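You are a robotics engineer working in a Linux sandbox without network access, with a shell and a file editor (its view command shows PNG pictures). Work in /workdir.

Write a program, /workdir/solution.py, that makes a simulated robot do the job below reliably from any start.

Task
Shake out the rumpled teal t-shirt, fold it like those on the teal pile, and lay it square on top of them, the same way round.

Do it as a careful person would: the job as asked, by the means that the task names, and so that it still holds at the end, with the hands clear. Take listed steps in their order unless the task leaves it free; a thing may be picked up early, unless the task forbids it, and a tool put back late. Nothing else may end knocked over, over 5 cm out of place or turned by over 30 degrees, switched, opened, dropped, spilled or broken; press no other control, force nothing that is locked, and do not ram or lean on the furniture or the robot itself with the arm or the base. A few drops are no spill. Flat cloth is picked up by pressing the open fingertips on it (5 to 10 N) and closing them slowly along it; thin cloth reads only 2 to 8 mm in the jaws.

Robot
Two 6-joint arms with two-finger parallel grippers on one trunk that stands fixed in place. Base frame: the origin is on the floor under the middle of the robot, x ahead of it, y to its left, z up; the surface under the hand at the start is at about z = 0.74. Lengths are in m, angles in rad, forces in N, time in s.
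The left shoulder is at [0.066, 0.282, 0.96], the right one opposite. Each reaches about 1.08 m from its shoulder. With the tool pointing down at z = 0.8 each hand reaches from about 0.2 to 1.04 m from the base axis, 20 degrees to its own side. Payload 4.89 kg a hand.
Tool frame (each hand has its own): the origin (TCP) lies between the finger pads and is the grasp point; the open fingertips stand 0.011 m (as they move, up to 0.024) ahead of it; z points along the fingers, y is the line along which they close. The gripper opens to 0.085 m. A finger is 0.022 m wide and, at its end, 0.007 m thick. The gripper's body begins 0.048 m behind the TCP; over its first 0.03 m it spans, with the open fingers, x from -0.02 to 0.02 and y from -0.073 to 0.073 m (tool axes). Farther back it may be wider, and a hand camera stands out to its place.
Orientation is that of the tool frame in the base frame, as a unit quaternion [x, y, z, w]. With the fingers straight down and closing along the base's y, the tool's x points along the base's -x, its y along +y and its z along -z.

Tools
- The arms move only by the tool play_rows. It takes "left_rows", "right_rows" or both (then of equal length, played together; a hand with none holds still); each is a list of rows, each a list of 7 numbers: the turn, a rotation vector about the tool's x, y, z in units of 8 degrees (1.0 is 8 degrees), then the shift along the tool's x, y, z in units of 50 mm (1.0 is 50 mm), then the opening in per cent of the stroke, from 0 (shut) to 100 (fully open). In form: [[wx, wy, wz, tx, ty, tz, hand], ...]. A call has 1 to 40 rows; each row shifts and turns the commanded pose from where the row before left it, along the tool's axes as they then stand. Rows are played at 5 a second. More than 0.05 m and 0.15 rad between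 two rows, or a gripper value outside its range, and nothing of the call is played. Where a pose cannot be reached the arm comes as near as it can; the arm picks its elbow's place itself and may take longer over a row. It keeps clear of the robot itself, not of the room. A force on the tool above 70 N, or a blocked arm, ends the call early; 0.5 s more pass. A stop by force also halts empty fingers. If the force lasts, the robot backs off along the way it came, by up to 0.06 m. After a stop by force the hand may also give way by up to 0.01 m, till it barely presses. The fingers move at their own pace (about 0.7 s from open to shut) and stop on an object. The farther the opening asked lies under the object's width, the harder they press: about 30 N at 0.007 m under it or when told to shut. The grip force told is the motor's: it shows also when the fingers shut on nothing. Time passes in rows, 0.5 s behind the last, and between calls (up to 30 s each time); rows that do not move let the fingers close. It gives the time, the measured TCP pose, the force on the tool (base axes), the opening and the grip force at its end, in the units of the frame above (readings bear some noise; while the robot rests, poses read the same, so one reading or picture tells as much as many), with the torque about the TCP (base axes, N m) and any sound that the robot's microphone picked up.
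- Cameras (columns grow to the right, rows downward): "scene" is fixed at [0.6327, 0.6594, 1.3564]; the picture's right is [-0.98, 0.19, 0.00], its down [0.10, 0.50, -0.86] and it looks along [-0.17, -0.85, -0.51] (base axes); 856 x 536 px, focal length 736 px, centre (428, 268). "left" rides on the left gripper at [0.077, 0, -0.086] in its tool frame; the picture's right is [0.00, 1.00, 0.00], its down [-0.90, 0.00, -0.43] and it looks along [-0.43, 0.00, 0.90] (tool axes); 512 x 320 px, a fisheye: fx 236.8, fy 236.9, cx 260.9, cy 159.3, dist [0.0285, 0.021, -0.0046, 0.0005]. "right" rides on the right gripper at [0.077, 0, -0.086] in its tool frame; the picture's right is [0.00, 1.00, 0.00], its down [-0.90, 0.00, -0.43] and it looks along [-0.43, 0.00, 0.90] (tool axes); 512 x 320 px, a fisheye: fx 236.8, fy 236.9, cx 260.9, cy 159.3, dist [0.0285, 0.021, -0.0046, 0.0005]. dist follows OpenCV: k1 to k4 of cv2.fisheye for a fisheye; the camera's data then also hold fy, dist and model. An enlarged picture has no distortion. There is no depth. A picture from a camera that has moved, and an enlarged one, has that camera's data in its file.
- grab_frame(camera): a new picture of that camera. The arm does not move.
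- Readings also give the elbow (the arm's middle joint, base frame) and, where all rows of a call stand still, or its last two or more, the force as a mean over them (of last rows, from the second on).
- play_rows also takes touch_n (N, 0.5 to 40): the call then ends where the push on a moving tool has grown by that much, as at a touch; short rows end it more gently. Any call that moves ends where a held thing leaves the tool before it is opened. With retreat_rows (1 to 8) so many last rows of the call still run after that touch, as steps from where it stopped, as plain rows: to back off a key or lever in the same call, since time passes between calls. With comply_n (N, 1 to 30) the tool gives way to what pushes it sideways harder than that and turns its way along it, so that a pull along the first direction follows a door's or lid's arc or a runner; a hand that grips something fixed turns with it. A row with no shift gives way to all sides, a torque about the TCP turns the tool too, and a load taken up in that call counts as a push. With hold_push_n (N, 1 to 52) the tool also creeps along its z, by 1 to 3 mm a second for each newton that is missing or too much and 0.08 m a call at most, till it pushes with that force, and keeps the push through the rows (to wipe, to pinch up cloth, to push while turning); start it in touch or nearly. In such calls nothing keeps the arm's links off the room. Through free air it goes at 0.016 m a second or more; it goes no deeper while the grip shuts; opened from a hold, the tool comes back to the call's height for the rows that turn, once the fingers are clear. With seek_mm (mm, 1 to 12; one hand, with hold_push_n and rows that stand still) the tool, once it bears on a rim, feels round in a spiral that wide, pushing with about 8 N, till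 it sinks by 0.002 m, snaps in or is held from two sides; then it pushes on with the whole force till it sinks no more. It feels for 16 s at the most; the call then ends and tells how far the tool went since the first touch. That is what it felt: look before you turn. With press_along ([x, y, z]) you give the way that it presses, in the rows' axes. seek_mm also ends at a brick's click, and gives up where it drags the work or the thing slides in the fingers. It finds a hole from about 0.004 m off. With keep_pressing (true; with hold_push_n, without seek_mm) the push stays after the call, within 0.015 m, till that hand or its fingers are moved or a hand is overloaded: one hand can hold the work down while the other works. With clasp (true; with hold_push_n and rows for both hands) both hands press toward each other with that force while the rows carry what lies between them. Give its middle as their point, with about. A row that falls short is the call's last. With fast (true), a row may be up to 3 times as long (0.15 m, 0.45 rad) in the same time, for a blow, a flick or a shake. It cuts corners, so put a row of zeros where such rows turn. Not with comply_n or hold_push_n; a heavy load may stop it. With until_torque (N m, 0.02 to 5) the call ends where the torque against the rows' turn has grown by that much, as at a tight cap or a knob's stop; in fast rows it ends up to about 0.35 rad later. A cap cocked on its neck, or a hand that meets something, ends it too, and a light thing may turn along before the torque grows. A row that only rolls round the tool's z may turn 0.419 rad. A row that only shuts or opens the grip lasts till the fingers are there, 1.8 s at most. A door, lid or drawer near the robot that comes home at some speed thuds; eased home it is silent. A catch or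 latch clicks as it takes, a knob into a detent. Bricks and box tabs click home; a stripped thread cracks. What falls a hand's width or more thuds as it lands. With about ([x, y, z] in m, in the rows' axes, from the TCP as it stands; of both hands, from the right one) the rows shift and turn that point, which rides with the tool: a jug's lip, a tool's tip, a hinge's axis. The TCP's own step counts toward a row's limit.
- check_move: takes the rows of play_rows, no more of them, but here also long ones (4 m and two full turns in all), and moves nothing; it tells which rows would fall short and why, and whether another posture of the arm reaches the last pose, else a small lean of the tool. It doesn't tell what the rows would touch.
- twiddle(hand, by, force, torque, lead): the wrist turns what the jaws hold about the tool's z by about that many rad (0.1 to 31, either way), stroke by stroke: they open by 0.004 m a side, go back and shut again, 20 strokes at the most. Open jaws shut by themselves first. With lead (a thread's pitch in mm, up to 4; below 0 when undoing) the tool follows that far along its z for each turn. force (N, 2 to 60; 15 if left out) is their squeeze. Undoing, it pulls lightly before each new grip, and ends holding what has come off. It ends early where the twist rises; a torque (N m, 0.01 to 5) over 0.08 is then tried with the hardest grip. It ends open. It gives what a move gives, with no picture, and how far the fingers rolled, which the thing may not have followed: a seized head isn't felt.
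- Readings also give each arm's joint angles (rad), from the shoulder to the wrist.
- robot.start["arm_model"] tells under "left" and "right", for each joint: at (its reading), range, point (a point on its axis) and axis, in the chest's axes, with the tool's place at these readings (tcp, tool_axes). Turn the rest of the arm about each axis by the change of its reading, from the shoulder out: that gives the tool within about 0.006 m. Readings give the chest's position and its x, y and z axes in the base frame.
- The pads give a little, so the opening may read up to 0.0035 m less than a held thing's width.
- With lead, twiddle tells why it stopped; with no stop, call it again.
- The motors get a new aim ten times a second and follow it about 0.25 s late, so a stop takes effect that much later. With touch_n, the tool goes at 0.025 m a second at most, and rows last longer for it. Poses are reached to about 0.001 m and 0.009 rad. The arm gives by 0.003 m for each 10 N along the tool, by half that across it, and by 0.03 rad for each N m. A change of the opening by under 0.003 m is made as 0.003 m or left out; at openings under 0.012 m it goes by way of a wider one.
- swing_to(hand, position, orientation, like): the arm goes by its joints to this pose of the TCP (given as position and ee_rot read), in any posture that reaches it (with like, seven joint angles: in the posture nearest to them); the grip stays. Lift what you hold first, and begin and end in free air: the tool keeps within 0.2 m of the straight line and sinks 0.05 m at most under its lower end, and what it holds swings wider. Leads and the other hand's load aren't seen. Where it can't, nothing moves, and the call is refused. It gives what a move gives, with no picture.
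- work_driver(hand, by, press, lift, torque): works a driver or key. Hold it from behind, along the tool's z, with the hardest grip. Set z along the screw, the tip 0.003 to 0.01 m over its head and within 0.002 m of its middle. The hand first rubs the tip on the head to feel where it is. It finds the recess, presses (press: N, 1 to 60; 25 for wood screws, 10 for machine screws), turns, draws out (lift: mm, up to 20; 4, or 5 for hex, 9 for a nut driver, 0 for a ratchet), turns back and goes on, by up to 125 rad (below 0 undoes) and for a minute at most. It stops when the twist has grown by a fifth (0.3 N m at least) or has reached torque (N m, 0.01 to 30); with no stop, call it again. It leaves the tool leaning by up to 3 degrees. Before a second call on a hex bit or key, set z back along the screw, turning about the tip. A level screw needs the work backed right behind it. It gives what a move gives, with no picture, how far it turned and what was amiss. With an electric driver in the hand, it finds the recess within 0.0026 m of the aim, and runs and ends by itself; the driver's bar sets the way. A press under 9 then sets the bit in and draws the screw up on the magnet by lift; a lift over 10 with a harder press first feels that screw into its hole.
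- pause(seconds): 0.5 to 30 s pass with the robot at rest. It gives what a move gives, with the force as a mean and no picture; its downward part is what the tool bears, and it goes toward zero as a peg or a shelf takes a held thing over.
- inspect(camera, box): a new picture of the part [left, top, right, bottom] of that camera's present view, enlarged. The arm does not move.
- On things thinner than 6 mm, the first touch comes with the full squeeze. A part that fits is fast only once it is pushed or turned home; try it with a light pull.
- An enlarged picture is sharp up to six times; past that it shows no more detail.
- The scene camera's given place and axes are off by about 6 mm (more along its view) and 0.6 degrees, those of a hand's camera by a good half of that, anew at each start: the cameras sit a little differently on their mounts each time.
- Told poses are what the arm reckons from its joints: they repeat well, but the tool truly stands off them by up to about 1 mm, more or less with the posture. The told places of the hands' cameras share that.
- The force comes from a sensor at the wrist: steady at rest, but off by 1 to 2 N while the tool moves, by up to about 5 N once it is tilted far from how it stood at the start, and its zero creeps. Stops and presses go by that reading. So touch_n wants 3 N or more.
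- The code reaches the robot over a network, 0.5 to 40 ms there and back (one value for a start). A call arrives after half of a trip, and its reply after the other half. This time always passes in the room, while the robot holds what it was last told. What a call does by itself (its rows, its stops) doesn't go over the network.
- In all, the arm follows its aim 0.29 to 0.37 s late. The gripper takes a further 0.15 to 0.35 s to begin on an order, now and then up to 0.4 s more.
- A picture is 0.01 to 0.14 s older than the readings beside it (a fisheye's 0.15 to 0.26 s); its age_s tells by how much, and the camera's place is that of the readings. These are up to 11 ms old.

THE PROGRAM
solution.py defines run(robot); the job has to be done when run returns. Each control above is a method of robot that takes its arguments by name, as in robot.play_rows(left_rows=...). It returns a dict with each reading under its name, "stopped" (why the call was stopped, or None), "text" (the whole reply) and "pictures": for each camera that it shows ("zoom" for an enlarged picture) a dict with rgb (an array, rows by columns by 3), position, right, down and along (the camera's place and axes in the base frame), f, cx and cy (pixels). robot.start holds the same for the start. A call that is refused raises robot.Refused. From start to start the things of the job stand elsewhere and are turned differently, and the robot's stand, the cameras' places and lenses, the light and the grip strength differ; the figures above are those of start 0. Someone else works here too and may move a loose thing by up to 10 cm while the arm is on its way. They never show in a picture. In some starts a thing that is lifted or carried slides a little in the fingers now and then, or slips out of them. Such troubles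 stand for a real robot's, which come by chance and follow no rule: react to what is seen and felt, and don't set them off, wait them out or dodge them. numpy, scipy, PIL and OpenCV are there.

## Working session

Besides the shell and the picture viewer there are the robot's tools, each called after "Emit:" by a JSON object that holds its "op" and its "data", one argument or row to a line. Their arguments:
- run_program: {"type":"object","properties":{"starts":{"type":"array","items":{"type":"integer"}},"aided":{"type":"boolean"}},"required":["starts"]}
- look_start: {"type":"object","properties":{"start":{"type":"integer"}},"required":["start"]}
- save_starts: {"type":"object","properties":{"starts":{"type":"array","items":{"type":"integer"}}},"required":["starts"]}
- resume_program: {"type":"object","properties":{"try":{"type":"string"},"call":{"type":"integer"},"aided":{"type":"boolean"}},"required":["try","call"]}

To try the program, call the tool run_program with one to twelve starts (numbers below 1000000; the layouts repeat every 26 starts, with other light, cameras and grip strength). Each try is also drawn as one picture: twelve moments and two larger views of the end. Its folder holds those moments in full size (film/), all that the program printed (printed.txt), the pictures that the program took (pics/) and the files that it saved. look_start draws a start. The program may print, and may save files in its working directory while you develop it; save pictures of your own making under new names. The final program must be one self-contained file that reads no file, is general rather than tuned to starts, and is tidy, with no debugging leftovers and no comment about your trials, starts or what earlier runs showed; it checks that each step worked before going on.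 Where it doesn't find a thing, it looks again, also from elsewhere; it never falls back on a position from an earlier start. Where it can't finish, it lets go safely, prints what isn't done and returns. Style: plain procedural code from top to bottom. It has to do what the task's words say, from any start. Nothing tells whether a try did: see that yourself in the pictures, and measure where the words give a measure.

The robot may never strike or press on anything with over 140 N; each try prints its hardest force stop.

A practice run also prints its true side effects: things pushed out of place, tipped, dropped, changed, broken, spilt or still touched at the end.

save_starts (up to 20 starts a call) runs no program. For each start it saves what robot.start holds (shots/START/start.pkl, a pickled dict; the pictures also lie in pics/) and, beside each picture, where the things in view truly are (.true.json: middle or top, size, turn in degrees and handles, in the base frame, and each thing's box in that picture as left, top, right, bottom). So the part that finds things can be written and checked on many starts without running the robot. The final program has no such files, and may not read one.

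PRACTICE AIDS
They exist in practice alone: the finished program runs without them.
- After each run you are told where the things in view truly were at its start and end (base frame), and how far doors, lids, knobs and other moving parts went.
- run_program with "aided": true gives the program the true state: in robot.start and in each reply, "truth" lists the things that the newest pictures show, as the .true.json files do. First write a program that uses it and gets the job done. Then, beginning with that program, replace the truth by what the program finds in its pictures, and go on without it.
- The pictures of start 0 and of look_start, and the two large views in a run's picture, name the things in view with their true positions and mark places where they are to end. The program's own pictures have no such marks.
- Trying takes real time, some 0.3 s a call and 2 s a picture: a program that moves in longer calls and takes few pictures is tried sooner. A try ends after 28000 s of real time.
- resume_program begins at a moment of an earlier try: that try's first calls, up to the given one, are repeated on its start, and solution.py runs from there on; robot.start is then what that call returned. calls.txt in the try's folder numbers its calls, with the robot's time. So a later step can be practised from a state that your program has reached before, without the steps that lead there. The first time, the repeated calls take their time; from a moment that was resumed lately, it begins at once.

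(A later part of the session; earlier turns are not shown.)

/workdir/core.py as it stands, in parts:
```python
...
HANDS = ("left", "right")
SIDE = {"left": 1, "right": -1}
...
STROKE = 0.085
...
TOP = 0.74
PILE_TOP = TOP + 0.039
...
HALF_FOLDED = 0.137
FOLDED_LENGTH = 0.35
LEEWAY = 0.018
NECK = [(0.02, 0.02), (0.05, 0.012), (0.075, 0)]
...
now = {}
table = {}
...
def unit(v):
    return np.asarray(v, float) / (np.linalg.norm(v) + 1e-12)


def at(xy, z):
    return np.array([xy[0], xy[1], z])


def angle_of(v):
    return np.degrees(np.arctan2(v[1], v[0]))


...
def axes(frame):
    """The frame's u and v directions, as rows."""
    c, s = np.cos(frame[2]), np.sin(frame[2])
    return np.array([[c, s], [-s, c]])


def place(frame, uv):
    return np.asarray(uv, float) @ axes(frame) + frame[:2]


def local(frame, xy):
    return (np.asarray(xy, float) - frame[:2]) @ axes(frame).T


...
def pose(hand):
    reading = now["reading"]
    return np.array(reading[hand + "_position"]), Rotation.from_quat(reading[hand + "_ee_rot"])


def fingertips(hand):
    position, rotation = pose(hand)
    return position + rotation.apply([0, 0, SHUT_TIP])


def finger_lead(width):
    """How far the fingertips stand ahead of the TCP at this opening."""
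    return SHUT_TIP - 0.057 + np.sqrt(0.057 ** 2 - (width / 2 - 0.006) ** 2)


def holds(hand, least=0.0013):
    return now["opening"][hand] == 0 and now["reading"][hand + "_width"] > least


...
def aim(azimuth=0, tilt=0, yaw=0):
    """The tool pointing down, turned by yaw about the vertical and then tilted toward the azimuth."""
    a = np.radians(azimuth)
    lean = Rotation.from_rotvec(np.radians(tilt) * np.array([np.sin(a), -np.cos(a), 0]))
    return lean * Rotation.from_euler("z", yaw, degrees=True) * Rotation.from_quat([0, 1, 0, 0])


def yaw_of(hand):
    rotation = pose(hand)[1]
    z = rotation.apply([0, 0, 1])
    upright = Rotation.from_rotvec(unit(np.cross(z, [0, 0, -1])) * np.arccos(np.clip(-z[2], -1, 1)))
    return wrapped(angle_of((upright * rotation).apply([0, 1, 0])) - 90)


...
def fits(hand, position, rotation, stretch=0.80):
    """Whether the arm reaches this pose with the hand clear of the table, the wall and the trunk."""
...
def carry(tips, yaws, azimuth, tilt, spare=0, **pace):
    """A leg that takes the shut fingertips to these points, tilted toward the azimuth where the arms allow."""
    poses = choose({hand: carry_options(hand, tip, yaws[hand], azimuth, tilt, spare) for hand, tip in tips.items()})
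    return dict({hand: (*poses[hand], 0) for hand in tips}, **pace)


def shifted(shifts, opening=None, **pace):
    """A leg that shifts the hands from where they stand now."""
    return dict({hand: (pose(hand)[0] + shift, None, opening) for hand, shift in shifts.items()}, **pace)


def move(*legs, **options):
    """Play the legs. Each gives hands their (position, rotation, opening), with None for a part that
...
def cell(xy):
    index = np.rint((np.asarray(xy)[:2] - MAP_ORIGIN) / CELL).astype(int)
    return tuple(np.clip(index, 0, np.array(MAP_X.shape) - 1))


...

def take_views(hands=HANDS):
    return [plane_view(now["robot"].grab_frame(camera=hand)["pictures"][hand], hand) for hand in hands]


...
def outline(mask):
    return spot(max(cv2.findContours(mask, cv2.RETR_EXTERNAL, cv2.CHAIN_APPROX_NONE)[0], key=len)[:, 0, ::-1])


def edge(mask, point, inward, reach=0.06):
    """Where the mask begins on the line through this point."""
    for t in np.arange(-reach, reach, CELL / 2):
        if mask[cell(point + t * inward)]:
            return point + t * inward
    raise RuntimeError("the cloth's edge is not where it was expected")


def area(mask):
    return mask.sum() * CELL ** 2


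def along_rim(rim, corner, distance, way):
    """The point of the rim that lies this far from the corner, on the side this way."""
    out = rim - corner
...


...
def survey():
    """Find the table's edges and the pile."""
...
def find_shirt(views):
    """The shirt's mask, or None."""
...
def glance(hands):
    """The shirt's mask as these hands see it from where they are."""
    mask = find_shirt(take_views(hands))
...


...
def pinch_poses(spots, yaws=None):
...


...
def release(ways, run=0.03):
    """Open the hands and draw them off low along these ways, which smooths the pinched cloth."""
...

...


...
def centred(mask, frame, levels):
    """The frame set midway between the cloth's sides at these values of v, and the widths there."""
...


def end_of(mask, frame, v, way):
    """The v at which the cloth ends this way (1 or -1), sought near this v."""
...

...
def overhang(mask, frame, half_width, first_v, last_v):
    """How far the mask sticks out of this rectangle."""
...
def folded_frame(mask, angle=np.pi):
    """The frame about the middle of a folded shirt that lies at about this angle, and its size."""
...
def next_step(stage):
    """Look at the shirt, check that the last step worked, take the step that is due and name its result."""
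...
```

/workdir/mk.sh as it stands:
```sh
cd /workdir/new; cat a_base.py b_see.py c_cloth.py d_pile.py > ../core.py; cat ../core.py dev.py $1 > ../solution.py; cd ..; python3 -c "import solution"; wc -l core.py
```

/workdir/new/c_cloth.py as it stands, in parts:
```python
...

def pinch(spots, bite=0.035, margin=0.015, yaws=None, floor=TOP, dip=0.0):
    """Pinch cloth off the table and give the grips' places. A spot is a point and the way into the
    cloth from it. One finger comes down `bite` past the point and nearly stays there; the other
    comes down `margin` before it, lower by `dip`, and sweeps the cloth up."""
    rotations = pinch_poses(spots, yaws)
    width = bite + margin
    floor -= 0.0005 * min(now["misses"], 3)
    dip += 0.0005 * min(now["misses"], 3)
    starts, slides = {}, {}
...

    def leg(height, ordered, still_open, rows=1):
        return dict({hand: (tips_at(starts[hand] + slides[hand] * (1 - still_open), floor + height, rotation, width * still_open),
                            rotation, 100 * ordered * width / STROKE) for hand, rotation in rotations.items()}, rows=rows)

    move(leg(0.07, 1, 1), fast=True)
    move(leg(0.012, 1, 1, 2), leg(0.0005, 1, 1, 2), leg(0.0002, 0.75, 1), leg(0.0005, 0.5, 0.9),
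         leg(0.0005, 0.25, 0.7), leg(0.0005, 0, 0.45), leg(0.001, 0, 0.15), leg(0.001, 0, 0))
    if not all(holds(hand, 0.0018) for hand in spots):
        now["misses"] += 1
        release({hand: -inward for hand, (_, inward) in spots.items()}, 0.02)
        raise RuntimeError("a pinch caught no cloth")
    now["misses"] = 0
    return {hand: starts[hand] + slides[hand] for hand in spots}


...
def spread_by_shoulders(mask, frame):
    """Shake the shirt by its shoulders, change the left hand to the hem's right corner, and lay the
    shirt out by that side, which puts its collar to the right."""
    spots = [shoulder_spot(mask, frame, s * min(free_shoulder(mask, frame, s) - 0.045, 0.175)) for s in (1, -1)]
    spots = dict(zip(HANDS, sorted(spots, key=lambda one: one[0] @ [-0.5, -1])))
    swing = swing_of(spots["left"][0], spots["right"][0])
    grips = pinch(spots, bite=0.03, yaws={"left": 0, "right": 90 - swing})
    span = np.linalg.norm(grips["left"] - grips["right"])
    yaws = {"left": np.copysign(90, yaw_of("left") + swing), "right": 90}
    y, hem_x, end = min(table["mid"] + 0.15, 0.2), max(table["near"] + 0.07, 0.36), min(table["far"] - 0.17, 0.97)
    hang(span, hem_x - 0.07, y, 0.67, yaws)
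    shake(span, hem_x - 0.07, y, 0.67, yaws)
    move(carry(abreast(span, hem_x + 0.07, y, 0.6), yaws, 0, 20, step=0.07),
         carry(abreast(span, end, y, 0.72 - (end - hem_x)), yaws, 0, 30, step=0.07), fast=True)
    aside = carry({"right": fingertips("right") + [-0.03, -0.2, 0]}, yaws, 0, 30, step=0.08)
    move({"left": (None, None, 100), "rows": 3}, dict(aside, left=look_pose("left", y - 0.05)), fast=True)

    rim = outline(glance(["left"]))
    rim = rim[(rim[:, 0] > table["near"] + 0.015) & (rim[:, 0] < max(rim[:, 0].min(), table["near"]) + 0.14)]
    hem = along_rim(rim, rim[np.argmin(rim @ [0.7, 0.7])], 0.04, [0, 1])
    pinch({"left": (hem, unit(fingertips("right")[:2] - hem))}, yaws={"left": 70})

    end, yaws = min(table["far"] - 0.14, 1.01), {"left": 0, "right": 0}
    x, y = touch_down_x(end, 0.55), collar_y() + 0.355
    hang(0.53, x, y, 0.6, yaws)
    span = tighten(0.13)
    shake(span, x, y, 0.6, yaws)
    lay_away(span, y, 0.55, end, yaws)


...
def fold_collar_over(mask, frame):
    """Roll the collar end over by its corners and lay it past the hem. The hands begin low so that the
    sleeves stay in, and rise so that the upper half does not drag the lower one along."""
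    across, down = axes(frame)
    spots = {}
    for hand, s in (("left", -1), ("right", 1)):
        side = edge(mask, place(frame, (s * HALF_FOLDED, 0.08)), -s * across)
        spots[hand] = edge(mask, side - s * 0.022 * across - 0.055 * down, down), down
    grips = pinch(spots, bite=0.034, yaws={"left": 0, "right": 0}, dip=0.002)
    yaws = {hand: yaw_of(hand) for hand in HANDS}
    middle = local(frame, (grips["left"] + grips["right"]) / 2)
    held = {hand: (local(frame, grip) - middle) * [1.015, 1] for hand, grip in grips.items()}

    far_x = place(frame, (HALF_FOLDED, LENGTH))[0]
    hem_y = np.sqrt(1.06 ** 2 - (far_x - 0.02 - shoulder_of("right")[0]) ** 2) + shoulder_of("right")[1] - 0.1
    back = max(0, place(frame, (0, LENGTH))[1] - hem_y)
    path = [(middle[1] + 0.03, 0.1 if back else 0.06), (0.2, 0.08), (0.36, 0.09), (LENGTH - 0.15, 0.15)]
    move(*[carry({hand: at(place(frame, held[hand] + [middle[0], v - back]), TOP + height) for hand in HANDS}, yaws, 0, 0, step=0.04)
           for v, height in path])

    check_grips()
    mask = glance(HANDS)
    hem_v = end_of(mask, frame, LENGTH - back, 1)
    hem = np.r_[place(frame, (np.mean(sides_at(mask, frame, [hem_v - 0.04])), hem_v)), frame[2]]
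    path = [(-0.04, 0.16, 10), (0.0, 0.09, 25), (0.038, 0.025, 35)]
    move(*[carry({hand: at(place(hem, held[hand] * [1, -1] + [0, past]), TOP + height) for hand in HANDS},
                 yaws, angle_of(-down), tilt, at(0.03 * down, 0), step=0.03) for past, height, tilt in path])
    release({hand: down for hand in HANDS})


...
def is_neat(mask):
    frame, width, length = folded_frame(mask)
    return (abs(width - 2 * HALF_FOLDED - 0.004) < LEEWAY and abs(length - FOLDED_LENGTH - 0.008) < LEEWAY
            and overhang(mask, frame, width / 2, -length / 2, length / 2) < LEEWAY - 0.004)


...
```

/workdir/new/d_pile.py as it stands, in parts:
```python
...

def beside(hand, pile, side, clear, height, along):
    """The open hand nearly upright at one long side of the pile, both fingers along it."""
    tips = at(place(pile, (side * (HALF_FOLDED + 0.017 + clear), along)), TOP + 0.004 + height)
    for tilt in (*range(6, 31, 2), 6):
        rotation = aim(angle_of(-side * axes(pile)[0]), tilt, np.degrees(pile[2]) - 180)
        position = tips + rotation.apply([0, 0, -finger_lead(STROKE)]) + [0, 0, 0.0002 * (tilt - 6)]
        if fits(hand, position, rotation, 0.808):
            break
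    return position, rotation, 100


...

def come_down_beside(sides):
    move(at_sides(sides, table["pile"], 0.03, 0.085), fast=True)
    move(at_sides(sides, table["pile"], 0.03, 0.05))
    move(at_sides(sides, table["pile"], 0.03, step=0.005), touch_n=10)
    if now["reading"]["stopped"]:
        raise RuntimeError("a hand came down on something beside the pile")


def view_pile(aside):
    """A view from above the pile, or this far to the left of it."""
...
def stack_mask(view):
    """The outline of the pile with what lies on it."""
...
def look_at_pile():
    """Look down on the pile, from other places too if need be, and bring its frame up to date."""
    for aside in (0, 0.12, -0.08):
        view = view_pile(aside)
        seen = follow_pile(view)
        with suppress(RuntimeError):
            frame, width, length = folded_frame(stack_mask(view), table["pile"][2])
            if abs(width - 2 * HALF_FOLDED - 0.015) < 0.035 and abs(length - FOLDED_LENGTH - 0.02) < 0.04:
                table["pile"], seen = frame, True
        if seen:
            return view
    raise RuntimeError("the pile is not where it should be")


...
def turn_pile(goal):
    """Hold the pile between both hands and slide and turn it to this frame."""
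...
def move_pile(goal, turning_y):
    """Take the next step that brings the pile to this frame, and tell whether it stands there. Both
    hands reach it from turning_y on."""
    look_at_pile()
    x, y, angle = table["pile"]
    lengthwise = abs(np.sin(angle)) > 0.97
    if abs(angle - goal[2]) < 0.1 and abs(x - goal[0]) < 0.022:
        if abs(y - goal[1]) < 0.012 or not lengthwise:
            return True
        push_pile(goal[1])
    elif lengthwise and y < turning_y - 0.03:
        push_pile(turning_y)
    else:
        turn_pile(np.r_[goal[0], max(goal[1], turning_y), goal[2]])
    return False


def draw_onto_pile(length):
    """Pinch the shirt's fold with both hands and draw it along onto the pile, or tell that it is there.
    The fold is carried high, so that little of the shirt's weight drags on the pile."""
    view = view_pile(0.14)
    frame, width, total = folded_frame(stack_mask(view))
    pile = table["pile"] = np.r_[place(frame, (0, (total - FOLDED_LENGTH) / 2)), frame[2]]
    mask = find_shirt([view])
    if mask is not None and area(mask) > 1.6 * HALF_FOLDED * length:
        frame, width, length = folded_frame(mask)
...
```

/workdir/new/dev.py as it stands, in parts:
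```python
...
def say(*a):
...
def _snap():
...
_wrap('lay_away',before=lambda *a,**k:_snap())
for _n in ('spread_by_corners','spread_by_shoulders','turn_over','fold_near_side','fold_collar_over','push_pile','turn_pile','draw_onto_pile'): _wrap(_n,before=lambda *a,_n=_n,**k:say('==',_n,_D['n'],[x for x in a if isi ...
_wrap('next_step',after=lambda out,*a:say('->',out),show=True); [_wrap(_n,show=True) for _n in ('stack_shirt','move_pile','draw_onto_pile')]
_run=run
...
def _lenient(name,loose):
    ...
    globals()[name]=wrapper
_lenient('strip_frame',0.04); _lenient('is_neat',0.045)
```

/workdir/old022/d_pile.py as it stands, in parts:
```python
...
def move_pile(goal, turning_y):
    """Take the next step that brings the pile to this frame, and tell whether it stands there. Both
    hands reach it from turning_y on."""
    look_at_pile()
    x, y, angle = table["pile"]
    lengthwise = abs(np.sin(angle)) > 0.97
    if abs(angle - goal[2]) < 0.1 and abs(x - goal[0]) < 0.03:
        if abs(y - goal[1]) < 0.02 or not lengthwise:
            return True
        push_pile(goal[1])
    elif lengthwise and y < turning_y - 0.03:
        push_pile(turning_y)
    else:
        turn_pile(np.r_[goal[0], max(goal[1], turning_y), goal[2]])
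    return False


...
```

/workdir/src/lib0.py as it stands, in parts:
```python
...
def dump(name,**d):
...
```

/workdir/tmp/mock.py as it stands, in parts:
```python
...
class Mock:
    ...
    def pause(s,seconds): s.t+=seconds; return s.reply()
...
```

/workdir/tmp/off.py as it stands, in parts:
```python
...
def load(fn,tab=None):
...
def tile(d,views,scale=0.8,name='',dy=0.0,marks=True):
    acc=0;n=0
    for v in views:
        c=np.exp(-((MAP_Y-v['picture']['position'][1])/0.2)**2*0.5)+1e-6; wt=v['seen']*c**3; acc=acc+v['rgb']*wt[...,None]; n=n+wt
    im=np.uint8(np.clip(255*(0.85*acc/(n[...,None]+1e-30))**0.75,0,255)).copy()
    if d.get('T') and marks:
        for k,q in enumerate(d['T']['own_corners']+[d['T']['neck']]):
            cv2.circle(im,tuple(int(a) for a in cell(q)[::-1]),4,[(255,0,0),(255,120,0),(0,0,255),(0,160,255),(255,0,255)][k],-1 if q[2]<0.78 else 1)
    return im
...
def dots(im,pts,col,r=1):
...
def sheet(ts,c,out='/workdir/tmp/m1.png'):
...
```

```bash
cd /workdir && cat tmp/t32.py; ls runs/023_start60 runs/023_start60/film | head -80; grep "      T" runs/023_start60/log.txt | tail -22 | cut -c1-200
```

```text
exec(open('/workdir/tmp/off.py').read())
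def hi(fn,z,c,ang,size=0.5,res=0.001):
    d=pickle.load(open(fn,'rb')); out=[]
    for h,p in d['pics'].items():
        U,V=np.meshgrid(np.arange(-size/2+0.06,size/2-0.06,res),np.arange(-size/2,size/2,res))
        xy=place(np.r_[c,ang],np.dstack([-U,V]))
        a,b=project(p,np.dstack([xy,np.full_like(U,z)]))
        im=cv2.remap(p['rgb'],a,b,cv2.INTER_CUBIC); im=np.uint8(255*np.clip(im/np.percentile(im,95)*0.95,0,1)**0.7)
        for k in range(-20,21,5):
            cv2.line(im,(0,int(size/2/res+k*0.01/res)),(8,int(size/2/res+k*0.01/res)),(255,0,0)); cv2.line(im,(int((size/2-0.06)/res+k*0.01/res),0),(int((size/2-0.06)/res+k*0.01/res),8),(255,0,0))
        cv2.putText(im,fn[-20:-9],(12,490),0,0.5,(255,0,0),1); out.append(im)
    return out
if __name__=='__main__':
    r='runs/023_start60/%03d_look.pkl'
    print(sorted(int(f[-12:-9]) for f in glob.glob('runs/023_start60/*.pkl')))
    ts=hi(r%100,0.775,(0.691,-0.534),np.pi/2)+hi(r%130,0.775,(0.624,-0.148),3.151)+hi(r%130,0.75,(0.619,0.236),3.18)+hi(r%137,0.785,(0.624,-0.148),3.151)+hi(r%156,0.785,(0.672,-0.217),np.pi/2)+hi(r%196,0.785,(0.674,-0.543),np.pi/2)
    r='runs/023_start69/%03d_look.pkl'
    print(sorted(int(f[-12:-9]) for f in glob.glob('runs/023_start69/*.pkl')))
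    ts+=hi(r%134,0.775,(0.746,-0.25),3.174)+hi(r%141,0.785,(0.746,-0.25),3.174)
    sheet(ts,4)
runs/023_start60:
003_look.pkl
005_look.pkl
008_look.pkl
015_look.pkl
027_look.pkl
035_look.pkl
047_look.pkl
059_look.pkl
071_look.pkl
080_look.pkl
086_look.pkl
092_look.pkl
095_look.pkl
097_look.pkl
100_look.pkl
108_look.pkl
127_look.pkl
130_look.pkl
137_look.pkl
139_look.pkl
156_look.pkl
164_look.pkl
172_look.pkl
180_look.pkl
188_look.pkl
196_look.pkl
calls.txt
film
film.png
log.txt
pics
printed.txt
solution.py

runs/023_start60/film:
00_0s.png
01_36s.png
02_50s.png
03_83s.png
04_100s.png
05_124s.png
06_145s.png
07_179s.png
08_206s.png
09_267s.png
10_290s.png
11_323s.png
      T 27 [[0.757, -0.05, 0.742], [1.0, -0.334, 0.744], [0.536, -0.059, 0.749], [1.004, 0.423, 0.741]] [0.7, 0.283, 0.742] 0.64
      T 35 [[0.654, 0.363, 0.742], [0.53, -0.019, 0.741], [0.989, -0.238, 0.839], [1.0, 0.173, 0.772]] [0.911, -0.071, 0.876] 0.57
      T 47 [[0.649, 0.335, 0.743], [0.979, 0.327, 0.754], [0.837, -0.201, 0.752], [0.519, -0.208, 0.744]] [0.885, -0.32, 0.742] 0.77
      T 59 [[0.956, 0.34, 0.747], [0.653, 0.338, 0.742], [0.506, -0.179, 0.742], [0.841, -0.209, 0.748]] [0.855, -0.326, 0.742] 0.81
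      T 71 [[0.643, 0.358, 0.742], [0.911, 0.346, 0.747], [0.776, -0.201, 0.752], [0.493, -0.159, 0.744]] [0.833, -0.307, 0.742] 0.75
      T 80 [[0.544, 0.354, 0.75], [0.675, 0.348, 0.747], [0.552, -0.191, 0.752], [0.685, -0.16, 0.756]] [0.608, -0.299, 0.742] 0.53
      T 86 [[0.547, 0.308, 0.75], [0.679, 0.302, 0.747], [0.55, 0.147, 0.822], [0.648, 0.135, 0.751]] [0.603, 0.139, 0.898] 0.29
      T 92 [[0.548, 0.312, 0.749], [0.68, 0.308, 0.746], [0.559, 0.307, 0.759], [0.656, 0.259, 0.745]] [0.604, 0.405, 0.742] 0.3
      T 95 [[0.548, 0.312, 0.749], [0.68, 0.308, 0.746], [0.559, 0.307, 0.759], [0.656, 0.259, 0.745]] [0.604, 0.405, 0.742] 0.3
      T 97 [[0.548, 0.312, 0.749], [0.68, 0.308, 0.746], [0.559, 0.307, 0.759], [0.656, 0.259, 0.745]] [0.604, 0.405, 0.742] 0.3
      T 100 [[0.548, 0.312, 0.749], [0.68, 0.308, 0.746], [0.559, 0.307, 0.759], [0.656, 0.259, 0.745]] [0.604, 0.405, 0.742] 0.3
      T 108 [[0.548, 0.312, 0.749], [0.68, 0.308, 0.746], [0.559, 0.307, 0.759], [0.656, 0.259, 0.745]] [0.604, 0.405, 0.742] 0.3
      T 127 [[0.548, 0.312, 0.749], [0.68, 0.308, 0.746], [0.559, 0.307, 0.759], [0.656, 0.259, 0.745]] [0.604, 0.405, 0.742] 0.3
      T 130 [[0.548, 0.312, 0.749], [0.68, 0.308, 0.746], [0.559, 0.307, 0.759], [0.656, 0.259, 0.745]] [0.604, 0.405, 0.742] 0.3
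      T 137 [[0.542, -0.041, 0.794], [0.677, -0.039, 0.785], [0.563, -0.057, 0.794], [0.661, -0.092, 0.784]] [0.609, 0.035, 0.769] 0.29
      T 139 [[0.542, -0.041, 0.794], [0.677, -0.039, 0.785], [0.563, -0.057, 0.794], [0.661, -0.092, 0.784]] [0.609, 0.035, 0.769] 0.29
      T 156 [[0.793, -0.148, 0.793], [0.79, -0.282, 0.785], [0.776, -0.169, 0.794], [0.737, -0.264, 0.784]] [0.866, -0.216, 0.768] 0.29
      T 164 [[0.794, -0.456, 0.793], [0.794, -0.591, 0.785], [0.778, -0.477, 0.794], [0.741, -0.574, 0.784]] [0.868, -0.523, 0.768] 0.29
      T 172 [[0.794, -0.456, 0.793], [0.794, -0.591, 0.785], [0.778, -0.477, 0.794], [0.741, -0.574, 0.784]] [0.868, -0.523, 0.768] 0.29
      T 180 [[0.794, -0.457, 0.793], [0.794, -0.591, 0.785], [0.778, -0.478, 0.794], [0.741, -0.574, 0.784]] [0.868, -0.523, 0.768] 0.29
      T 188 [[0.794, -0.457, 0.793], [0.794, -0.591, 0.785], [0.778, -0.478, 0.794], [0.741, -0.574, 0.784]] [0.868, -0.523, 0.768] 0.29
      T 196 [[0.794, -0.457, 0.793], [0.794, -0.591, 0.785], [0.778, -0.478, 0.794], [0.741, -0.574, 0.784]] [0.868, -0.523, 0.768] 0.29
```

```bash
cd /workdir && mkdir -p old023 && cp new/*.py old023/ && python3 - <<'EOF'
import re
def sub(fn,a,b,n=1):
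    s=open(fn).read(); assert s.count(a)==n,(fn,a,s.count(a)); open(fn,'w').write(s.replace(a,b))
A,B,C,D=['new/'+n+'.py' for n in ('a_base','b_see','c_cloth','d_pile')]
sub(A,"FOLDED_LENGTH = 0.35\n","FOLDED_LENGTH = 0.345\n")
sub(B,'''def take_views(hands=HANDS):
''','''def take_views(hands=HANDS):
    now["reading"] = now["robot"].pause(seconds=0.5)
''')
sub(C,'''def pinch(spots, bite=0.035, margin=0.015, yaws=None, floor=TOP, dip=0.0):''','''def pinch(spots, bite=0.035, margin=0.015, yaws=None, floor=TOP, dip=0.0, thickness=0.0018):''')
sub(C,'''holds(hand, 0.0018) for hand in spots):''','''holds(hand, thickness) for hand in spots):''')
sub(C,'''"a pinch caught no cloth"''','''"a pinch caught too little cloth"''')
sub(C,'''    hem = along_rim(rim, rim[np.argmin(rim @ [0.7, 0.7])], 0.04, [0, 1])
    pinch({"left": (hem, unit(fingertips("right")[:2] - hem))}, yaws={"left": 70})

    end, yaws = min(table["far"] - 0.14, 1.01), {"left": 0, "right": 0}
''','''    corner = rim[np.argmin(rim @ [0.7, 0.7])]
    seam, higher = (along_rim(rim, corner, distance, [1, -0.3]) for distance in (0.022, 0.09))
    pinch({"left": (seam, unit(higher - seam)[::-1] * [-1, 1])}, bite=0.028, yaws={"left": -25}, dip=0.0007)

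    end, yaws = min(table["far"] - 0.14, 1.01), {"left": -90, "right": 0}
''')
sub(C,'''side - s * 0.022 * across - 0.055 * down''','''side - s * 0.027 * across - 0.055 * down''')
sub(C,'''pinch(spots, bite=0.034, yaws={"left": 0, "right": 0}, dip=0.002)''','''pinch(spots, bite=0.041, yaws={"left": 0, "right": 0}, dip=0.002)''')
sub(C,'''    path = [(-0.04, 0.16, 10), (0.0, 0.09, 25), (0.038, 0.025, 35)]''','''    path = [(-0.06, 0.16, 10), (-0.03, 0.09, 25), (0.003, 0.025, 35)]''')
sub(C,'''abs(length - FOLDED_LENGTH - 0.008) < LEEWAY''','''abs(length - FOLDED_LENGTH + 0.002) < LEEWAY''')
EOF
grep -n "hem = np.r_\|hem_v" new/c_cloth.py; python3 - <<'EOF'
import sys
exec(open('/workdir/tmp/off.py').read())
# hem glances in spread_by_shoulders
import re
out=[]
for d in sorted(glob.glob('/workdir/runs/02[13]_start*')):
    log=open(d+'/log.txt').read().split('\n')
    for i,l in enumerate(log):
        if l.startswith('== spread_by_shoulders'):
            for m in log[i:i+25]:
                if m.startswith('      T'):
                    out.append((d,int(m.split()[1]))); break
print(out)
pickle.dump(out,open('/workdir/tmp/hemlooks.pkl','wb'))
EOF
```

```text
372:    hem_v = end_of(mask, frame, LENGTH - back, 1)
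373:    hem = np.r_[place(frame, (np.mean(sides_at(mask, frame, [hem_v - 0.04])), hem_v)), frame[2]]
[('/workdir/runs/021_start26', 117), ('/workdir/runs/021_start26', 133), ('/workdir/runs/021_start26', 137), ('/workdir/runs/021_start26', 141), ('/workdir/runs/021_start26', 168), ('/workdir/runs/021_start29', 35), ('/workdir/runs/021_start29', 110), ('/workdir/runs/021_start29', 168), ('/workdir/runs/021_start35', 35), ('/workdir/runs/021_start43', 54), ('/workdir/runs/021_start48', 35), ('/workdir/runs/021_start48', 98), ('/workdir/runs/023_start52', 35), ('/workdir/runs/023_start52', 122), ('/workdir/runs/023_start57', 117), ('/workdir/runs/023_start60', 35), ('/workdir/runs/023_start63', 54), ('/workdir/runs/023_start69', 35), ('/workdir/runs/023_start74', 35), ('/workdir/runs/023_start74', 126)]
```

```bash
cd /workdir && sh mk.sh && cat > tmp/t36.py <<'EOF'
exec(open('/workdir/tmp/off.py').read())
ts=[]
for d,n in pickle.load(open('/workdir/tmp/hemlooks.pkl','rb')):
    D,views=load(f'{d}/{n:03d}_look.pkl')
    if len(views)!=1: continue
    mask=find_shirt(views)
    rim = outline(mask)
    rim = rim[(rim[:, 0] > table["near"] + 0.015) & (rim[:, 0] < max(rim[:, 0].min(), table["near"]) + 0.14)]
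    corner = rim[np.argmin(rim @ [0.7, 0.7])]
    seam, higher = (along_rim(rim, corner, distance, [1, -0.3]) for distance in (0.022, 0.09))
    inw=unit(higher - seam)[::-1] * [-1, 1]
    im=tile(D,views); dots(im,[corner],(255,255,0),2); dots(im,[seam+inw*t for t in np.linspace(-0.015,0.028,8)],(255,0,0),1)
    now['opening']={'left':100,'right':0}
    try: r=pinch_poses({'left':(seam,inw)},{'left':-25})['left']; now['reading']=dict(now['reading'],left_ee_rot=r.as_quat()); y=round(yaw_of('left')); tl=round(np.degrees(np.arccos(-r.apply([0,0,1])[2])))
    except RuntimeError as e: y=str(e); tl=0
    print(d[-12:],n,np.round(seam,2),round(angle_of(inw)),y,tl,np.round(D['T']['own_corners'][:2],3).tolist())
    i,j=cell(seam); c=im[max(0,i-50):i+110,j-80:j+80][::-1,::-1]; c=cv2.resize(c,(320,320)); cv2.putText(c,f'{d[-2:]}:{n}',(2,14),0,0.5,(255,0,0),1); ts.append(c)
sheet(ts,5)
EOF
python3 tmp/t36.py
```

```text
1189 core.py
/021_start26 117 [ 0.5  -0.03] 63 -27 0 [[0.509, -0.007, 0.743], [0.657, 0.344, 0.753]]
/021_start26 168 [ 0.46 -0.08] 73 -17 0 [[0.443, -0.062, 0.744], [0.626, 0.348, 0.745]]/workdir/tmp/t36.py:14: RuntimeWarning: invalid value encountered in arccos
  try: r=pinch_poses({'left':(seam,inw)},{'left':-25})['left']; now['reading']=dict(now['reading'],left_ee_rot=r.as_quat()); y=round(yaw_of('left')); tl=round(np.degrees(np.arccos(-r.apply([0,0,1])[2])))
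Traceback (most recent call last):
  File "/workdir/tmp/t36.py", line 14, in <module>
    try: r=pinch_poses({'left':(seam,inw)},{'left':-25})['left']; now['reading']=dict(now['reading'],left_ee_rot=r.as_quat()); y=round(yaw_of('left')); tl=round(np.degrees(np.arccos(-r.apply([0,0,1])[2])))
                                                                                                                                                           ~~~~~^^^^^^^^^^^^^^^^^^^^^^^^^^^^^^^^^^^^^^^^^^^^^
ValueError: cannot convert float NaN to integer
```

View /workdir/tmp/m1.png

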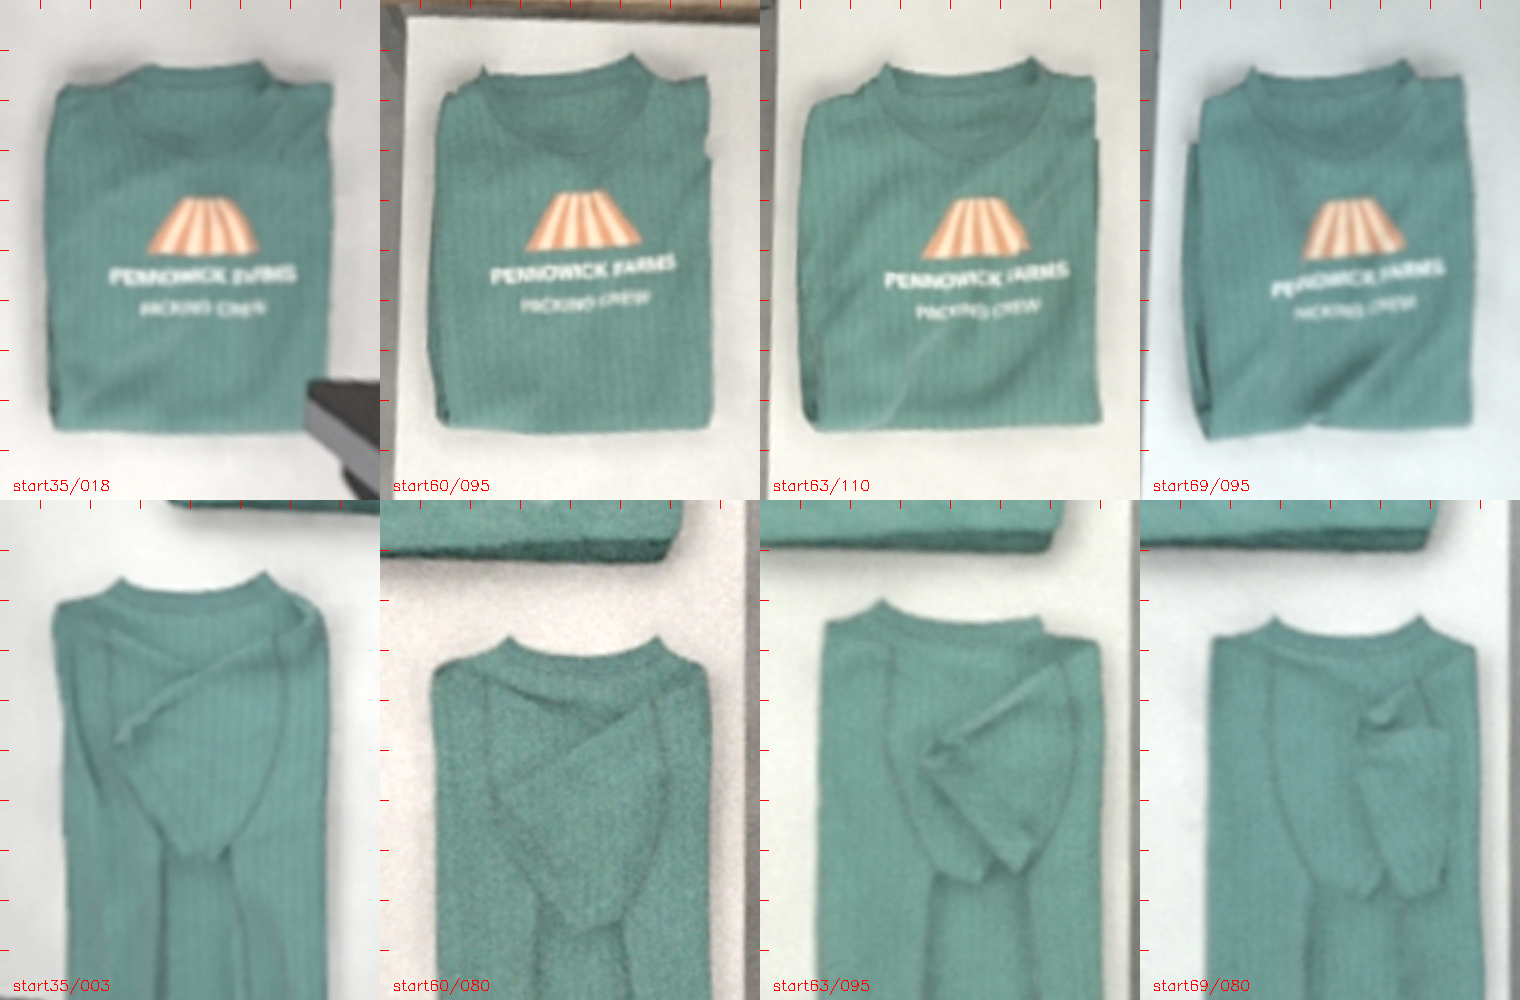

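```bash
cd /workdir && sed -i 's/np.arccos(-r.apply(\[0,0,1\])\[2\])/np.arccos(min(1,-r.apply([0,0,1])[2]))/' tmp/t36.py && python3 tmp/t36.py
```

```text
/021_start26 117 [ 0.5  -0.03] 63 -27 0 [[0.509, -0.007, 0.743], [0.657, 0.344, 0.753]]
/021_start26 168 [ 0.46 -0.08] 73 -17 0 [[0.443, -0.062, 0.744], [0.626, 0.348, 0.745]]
/021_start29 35 [ 0.58 -0.02] 68 -22 0 [[0.686, 0.35, 0.742], [0.577, 0.012, 0.742]]
/021_start29 110 [0.64 0.01] 62 -28 0 [[0.781, 0.362, 0.742], [0.635, 0.036, 0.742]]
/021_start29 168 [ 0.57 -0.05] 63 -27 0 [[0.548, -0.028, 0.742], [0.764, 0.342, 0.742]]
/021_start35 35 [ 0.35 -0.05] 69 -21 0 [[0.552, 0.342, 0.742], [0.324, -0.036, 0.745]]
/021_start43 54 [ 0.63 -0.08] 61 -29 0 [[0.787, 0.289, 0.742], [0.633, -0.052, 0.742]]
/021_start48 35 [ 0.58 -0.18] 63 -27 0 [[0.821, 0.18, 0.752], [0.53, -0.141, 0.742]]
/021_start48 98 [ 0.58 -0.23] 84 -6 0 [[0.548, -0.236, 0.742], [0.709, 0.159, 0.742]]
/023_start52 35 [ 0.46 -0.02] 67 -23 0 [[0.604, 0.374, 0.742], [0.473, 0.015, 0.75]]
/023_start52 122 [0.5 0. ] 52 -38 0 [[0.554, 0.064, 0.742], [0.618, 0.353, 0.747]]
/023_start57 117 [ 0.59 -0.06] 63 -27 0 [[0.569, -0.049, 0.742], [0.808, 0.26, 0.741]]
/023_start60 35 [ 0.55 -0.05] 73 -17 0 [[0.654, 0.363, 0.742], [0.53, -0.019, 0.741]]
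/023_start63 54 [ 0.55 -0.08] 63 -27 0 [[0.519, -0.054, 0.754], [0.754, 0.33, 0.742]]
/023_start69 35 [ 0.62 -0.05] 60 -30 0 [[0.807, 0.333, 0.742], [0.588, -0.036, 0.743]]
/023_start74 35 [ 0.51 -0.24] 73 -17 0 [[0.729, 0.165, 0.744], [0.495, -0.218, 0.751]]
/023_start74 126 [ 0.54 -0.24] 75 -15 0 [[0.543, -0.208, 0.742], [0.624, 0.091, 0.741]]
```

View /workdir/tmp/m1.png

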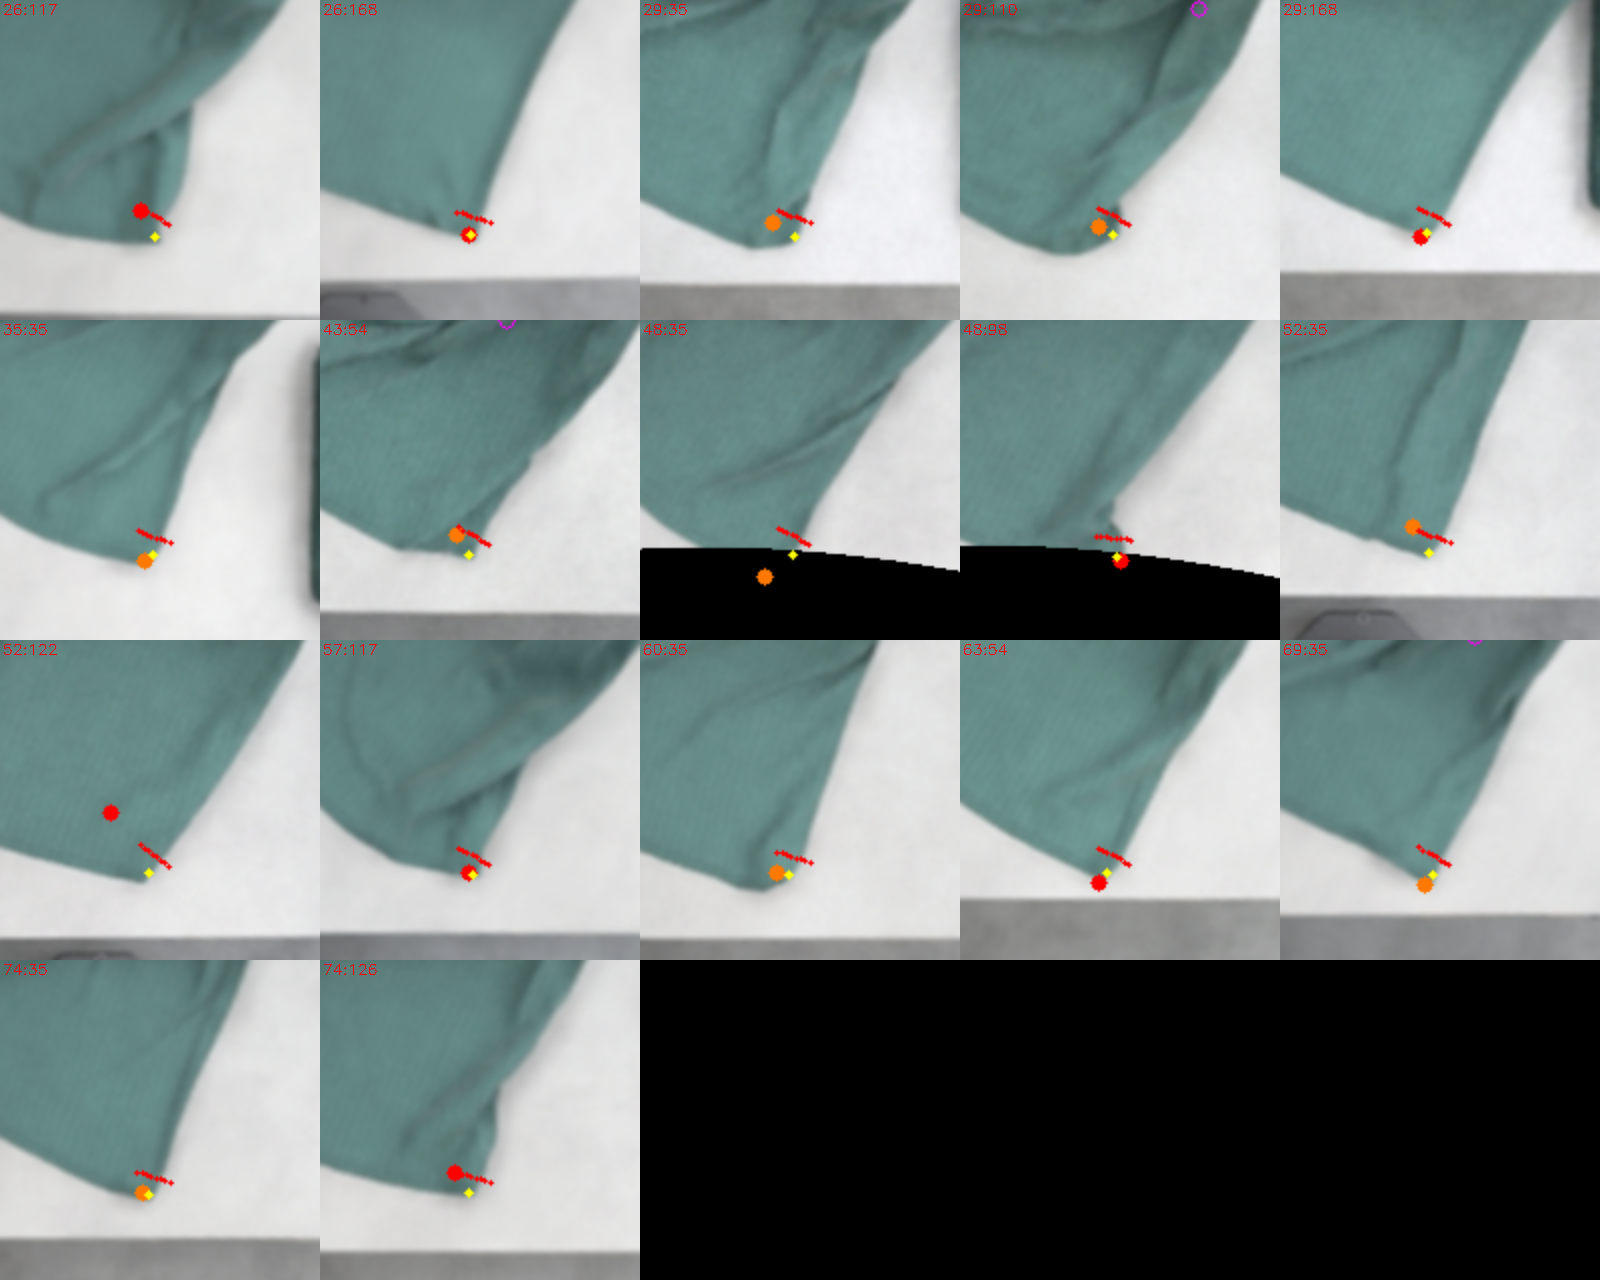

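```bash
cd /workdir && python3 - <<'EOF'
s=open('new/d_pile.py').read()
def sub(a,b,n=1):
    global s
    assert s.count(a)==n,(a,s.count(a)); s=s.replace(a,b)
i,j=s.index('def beside('),s.index('def come_down_beside')
s=s[:i]+'''def beside(hand, pile, side, clear, height, paired):
    """The open hand nearly upright at one long side of the pile, both fingers along it. A pair of hands
    stand a little staggered, and stretch out less so that the arms keep apart."""
    tips = at(place(pile, (side * (HALF_FOLDED + 0.017 + clear), -0.045 * side * paired)), TOP + 0.004 + height)
    tries = [(tilt, 0.755) for tilt in range(6, -9, -2) if paired] + [(tilt, 0.808) for tilt in (*range(6, 31, 2), 6)]
    for tilt, stretch in tries:
        rotation = aim(angle_of(-side * axes(pile)[0]), tilt, np.degrees(pile[2]) - 180)
        position = tips + rotation.apply([0, 0, -finger_lead(STROKE)]) + [0, 0, 0.0002 * max(0, tilt - 6)]
        if fits(hand, position, rotation, stretch):
            break
    return position, rotation, 100


def at_sides(sides, pile, clear, height=0.0, **pace):
    """A leg with these hands at these sides of the pile."""
    return dict({hand: beside(hand, pile, side, clear, height, len(sides) == 2) for hand, side in sides.items()}, **pace)


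'''+s[j:]
sub("abs(length - FOLDED_LENGTH - 0.02) < 0.04","abs(length - FOLDED_LENGTH - 0.012) < 0.038")
sub("abs(y - goal[1]) < 0.012 or","abs(y - goal[1]) < 0.02 or")
i=s.index('def draw_onto_pile(')
s=s[:i]+'''def look_at_both():
    """Look at the pile with the shirt on it or beyond its collar end. Gives the outline of the pile with
    what touches it, how far that reaches past the collar end, and the cloth that lies on the table."""
    view = view_pile(0.12)
    stack = stack_mask(view)
    frame = centred(stack, table["pile"], np.linspace(-0.11, 0.15, 6))[0]
    middle = end_of(stack, frame, FOLDED_LENGTH / 2, 1) - FOLDED_LENGTH / 2
    table["pile"] = np.r_[place(frame, (0, middle)), frame[2]]
    tail = -FOLDED_LENGTH / 2 - local(table["pile"], outline(stack))[:, 1].min()
    mask = find_shirt([view])
    return stack, tail, np.zeros_like(stack) if mask is None else mask


def draw_onto_pile():
    """Pinch all layers of the shirt's fold with both hands and draw it along onto the pile. The fold is
    carried high, so that little of the shirt's weight drags on the pile."""
    _, tail, mask = look_at_both()
    pile = table["pile"]
    if area(mask) < 1.65 * HALF_FOLDED * FOLDED_LENGTH:
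        return False
    frame, width, length = folded_frame(mask)
    if tail > 0.1 or np.linalg.norm(frame[:2] - pile[:2]) < (length + FOLDED_LENGTH) / 2 + 0.028:
        turn_pile(np.r_[place(pile, (0, 0.035)), pile[2]])
        return False
    down = axes(frame)[1]
    spots = {hand: (edge(mask, place(frame, (SIDE[hand] * (width / 2 - 0.04), length / 2)), -down), -down) for hand in HANDS}
    grips = pinch(spots, 0.035, 0.015, {"left": 0, "right": 0}, TOP + 0.003, 0.006, 0.0045 - 0.0005 * now["misses"])
    yaws = {hand: yaw_of(hand) + np.degrees(pile[2] - frame[2]) for hand in HANDS}
    ends = {hand: place(pile, local(frame, grip) * [1.01, 1] + [0, 0.02]) for hand, grip in grips.items()}

    def along(part, height):
        tips = {hand: at(grips[hand] + (ends[hand] - grips[hand]) * part, PILE_TOP + 0.02 + height) for hand in HANDS}
        return carry(tips, yaws, angle_of(-down), 20 * part, at(0.035 * down, 0.07), step=0.025)

    move(along(0.02, 0), *[along(part, 0.1) for part in (0.22, 0.52, 0.87)], along(1, 0))
    release({hand: axes(pile)[1] for hand in HANDS}, 0.025)
    return True


def lies_square():
    stack = look_at_both()[0]
    return overhang(stack, table["pile"], HALF_FOLDED, -FOLDED_LENGTH / 2 - 0.01, FOLDED_LENGTH / 2) < 0.022


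def lift_off_pile():
    """Lift the shirt off the pile and put it down further left, or tell that it lies clear of the pile."""
    stack, tail, mask = look_at_both()
    if tail < 0.03 and area(mask) > 0.02:
        return True
    down, rim = axes(table["pile"])[1], outline(stack)
    point, floor = (rim[np.argmin(rim @ down)], TOP) if tail > 0.1 else (place(table["pile"], (0, -0.13)), PILE_TOP + 0.002)
    pinch({"left": (point, down)}, 0.045, 0.012, {"left": 0}, floor)
    aside = (table["near"] + 0.22, table["left"] - 0.16)
    move(*[carry({"left": at(xy, TOP + height)}, {"left": 0}, 0, 20) for xy, height in ((point, 0.35), (aside, 0.65), (aside, 0.1))])
    release({"left": -down})
    return False


# ---------------------------------------------------------------- the job

def fold_shirt():
    stage, trouble, failures = "heaped", "it did not come out neat", 0
    for _ in range(40):
        try:
            stage, failures = next_step(stage), 0
        except RuntimeError as error:
            trouble, failures = error, failures + 1
            stage = "stuck" if failures >= 3 else stage
        if stage == "checked":
            return
    raise RuntimeError(f"the shirt is not folded: {trouble}")


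def let_go():
    """Put down whatever is still held, and lift the open hands clear."""
    lower = {hand: [0, 0, min(0, TOP + 0.1 - pose(hand)[0][2])] for hand in HANDS if holds(hand)}
    shut = {hand: (None, None, max(40, now["opening"][hand])) for hand in HANDS}
    for leg in (lambda: shifted(lower), lambda: dict(shut, rows=3), lambda: shifted({hand: [0, 0, 0.07] for hand in HANDS})):
        with suppress(RuntimeError):
            move(leg(), {hand: (None, None, None) for hand in HANDS})


def managed(tries, step, *arguments):
    """Repeat a step until it tells that its work is done, and tell whether it came to that."""
    for _ in range(tries):
        try:
            if step(*arguments):
                return True
        except RuntimeError:
            let_go()
    return False


def stack_shirt(last_try):
    """Bring the pile to the shirt, draw the shirt onto it and put the pile back. Tells whether the shirt
    lies square on it; if it does not, it is taken off again for another try."""
    frame, _, length = folded_frame(glance(HANDS))
    look_at_pile()
    home = table.setdefault("home", table["pile"])
    goal = np.r_[place(frame, (0, length / 2 + 0.06 + FOLDED_LENGTH / 2)), frame[2]]
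    turning_y = goal[1] - 0.045
    square = managed(8, move_pile, goal, turning_y) and managed(6, draw_onto_pile) and managed(2, lies_square)
    if not square and not last_try:
        managed(6, lift_off_pile)
    if not managed(10, move_pile, home, turning_y):
        raise RuntimeError("the pile is not back in its place")
    return square


def run(robot):
    now.update(robot=robot, reading=robot.start, opening={hand: 100 for hand in HANDS},
               misses=0, corners=0, turns=0, far_fold=HALF_FOLDED + 0.004)
    try:
        survey()
        for last_try in (False, False, True):
            fold_shirt()
            if stack_shirt(last_try):
                return
        raise RuntimeError("the shirt does not lie square on the pile")
    except (RuntimeError, robot.Refused) as trouble:
        print("Not done:", trouble)
        let_go()
'''
open('new/d_pile.py','w').write(s)
s=open('new/dev.py').read()
sub("'turn_pile','draw_onto_pile'):","'turn_pile','draw_onto_pile','lift_off_pile'):")
sub("('stack_shirt','move_pile','draw_onto_pile')]","('stack_shirt','move_pile','draw_onto_pile','lift_off_pile','lies_square')]\n_wrap('look_at_both',after=lambda out:(_snap(),say('   pile both',table['pile'],'tail',out[1],'area',area(out[2]))))")
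sub("_lenient('strip_frame',0.04); _lenient('is_neat',0.045)","_lenient('strip_frame',0.04); _lenient('is_neat',0.045); _lenient('lies_square',0)")
open('new/dev.py','w').write(s)
EOF
sh mk.sh && (python3 tmp/mock.py 0:3 & python3 tmp/mock.py 3:6; wait)
```

```text
1217 core.py
0.44 0.12 -1 t 226 calls 178 spread_by_c spread_by_s turn_over turn_over fold_near_s fold_collar push_pile turn_pile draw_onto_p draw_onto_p draw_onto_p turn_pile push_pile
     !! draw_onto_pile a pinch caught too little cloth [('draw_onto_pile', 1122), ('pinch', 592)]
0.44 -0.17 1 t 217 calls 168 spread_by_c spread_by_s turn_over fold_near_s fold_collar push_pile turn_pile draw_onto_p draw_onto_p draw_onto_p turn_pile push_pile
     !! draw_onto_pile a pinch caught too little cloth [('draw_onto_pile', 1122), ('pinch', 592)]
0.54 0.03 1 t 212 calls 168 spread_by_c spread_by_s turn_over fold_near_s fold_collar push_pile turn_pile draw_onto_p draw_onto_p draw_onto_p turn_pile push_pile
     !! draw_onto_pile a pinch caught too little cloth [('draw_onto_pile', 1122), ('pinch', 592)]
     1 ('release<fold_collar_over74', 'r', 'far', [0.82, 0.26, 0.87], 0.822, 0.93)
0.49 0.19 -1 t 224 calls 178 spread_by_c spread_by_s turn_over turn_over fold_near_s fold_collar push_pile turn_pile draw_onto_p draw_onto_p draw_onto_p turn_pile push_pile
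     !! draw_onto_pile a pinch caught too little cloth [('draw_onto_pile', 1122), ('pinch', 592)]
0.29 -0.02 1 t 213 calls 168 spread_by_c spread_by_s turn_over fold_near_s fold_collar push_pile turn_pile draw_onto_p draw_onto_p draw_onto_p turn_pile push_pile
     !! draw_onto_pile a pinch caught too little cloth [('draw_onto_pile', 1122), ('pinch', 592)]
0.19 0.17 -1 t 223 calls 178 spread_by_c spread_by_s turn_over turn_over fold_near_s fold_collar push_pile turn_pile draw_onto_p draw_onto_p draw_onto_p turn_pile push_pile
     !! draw_onto_pile a pinch caught too little cloth [('draw_onto_pile', 1122), ('pinch', 592)]
```

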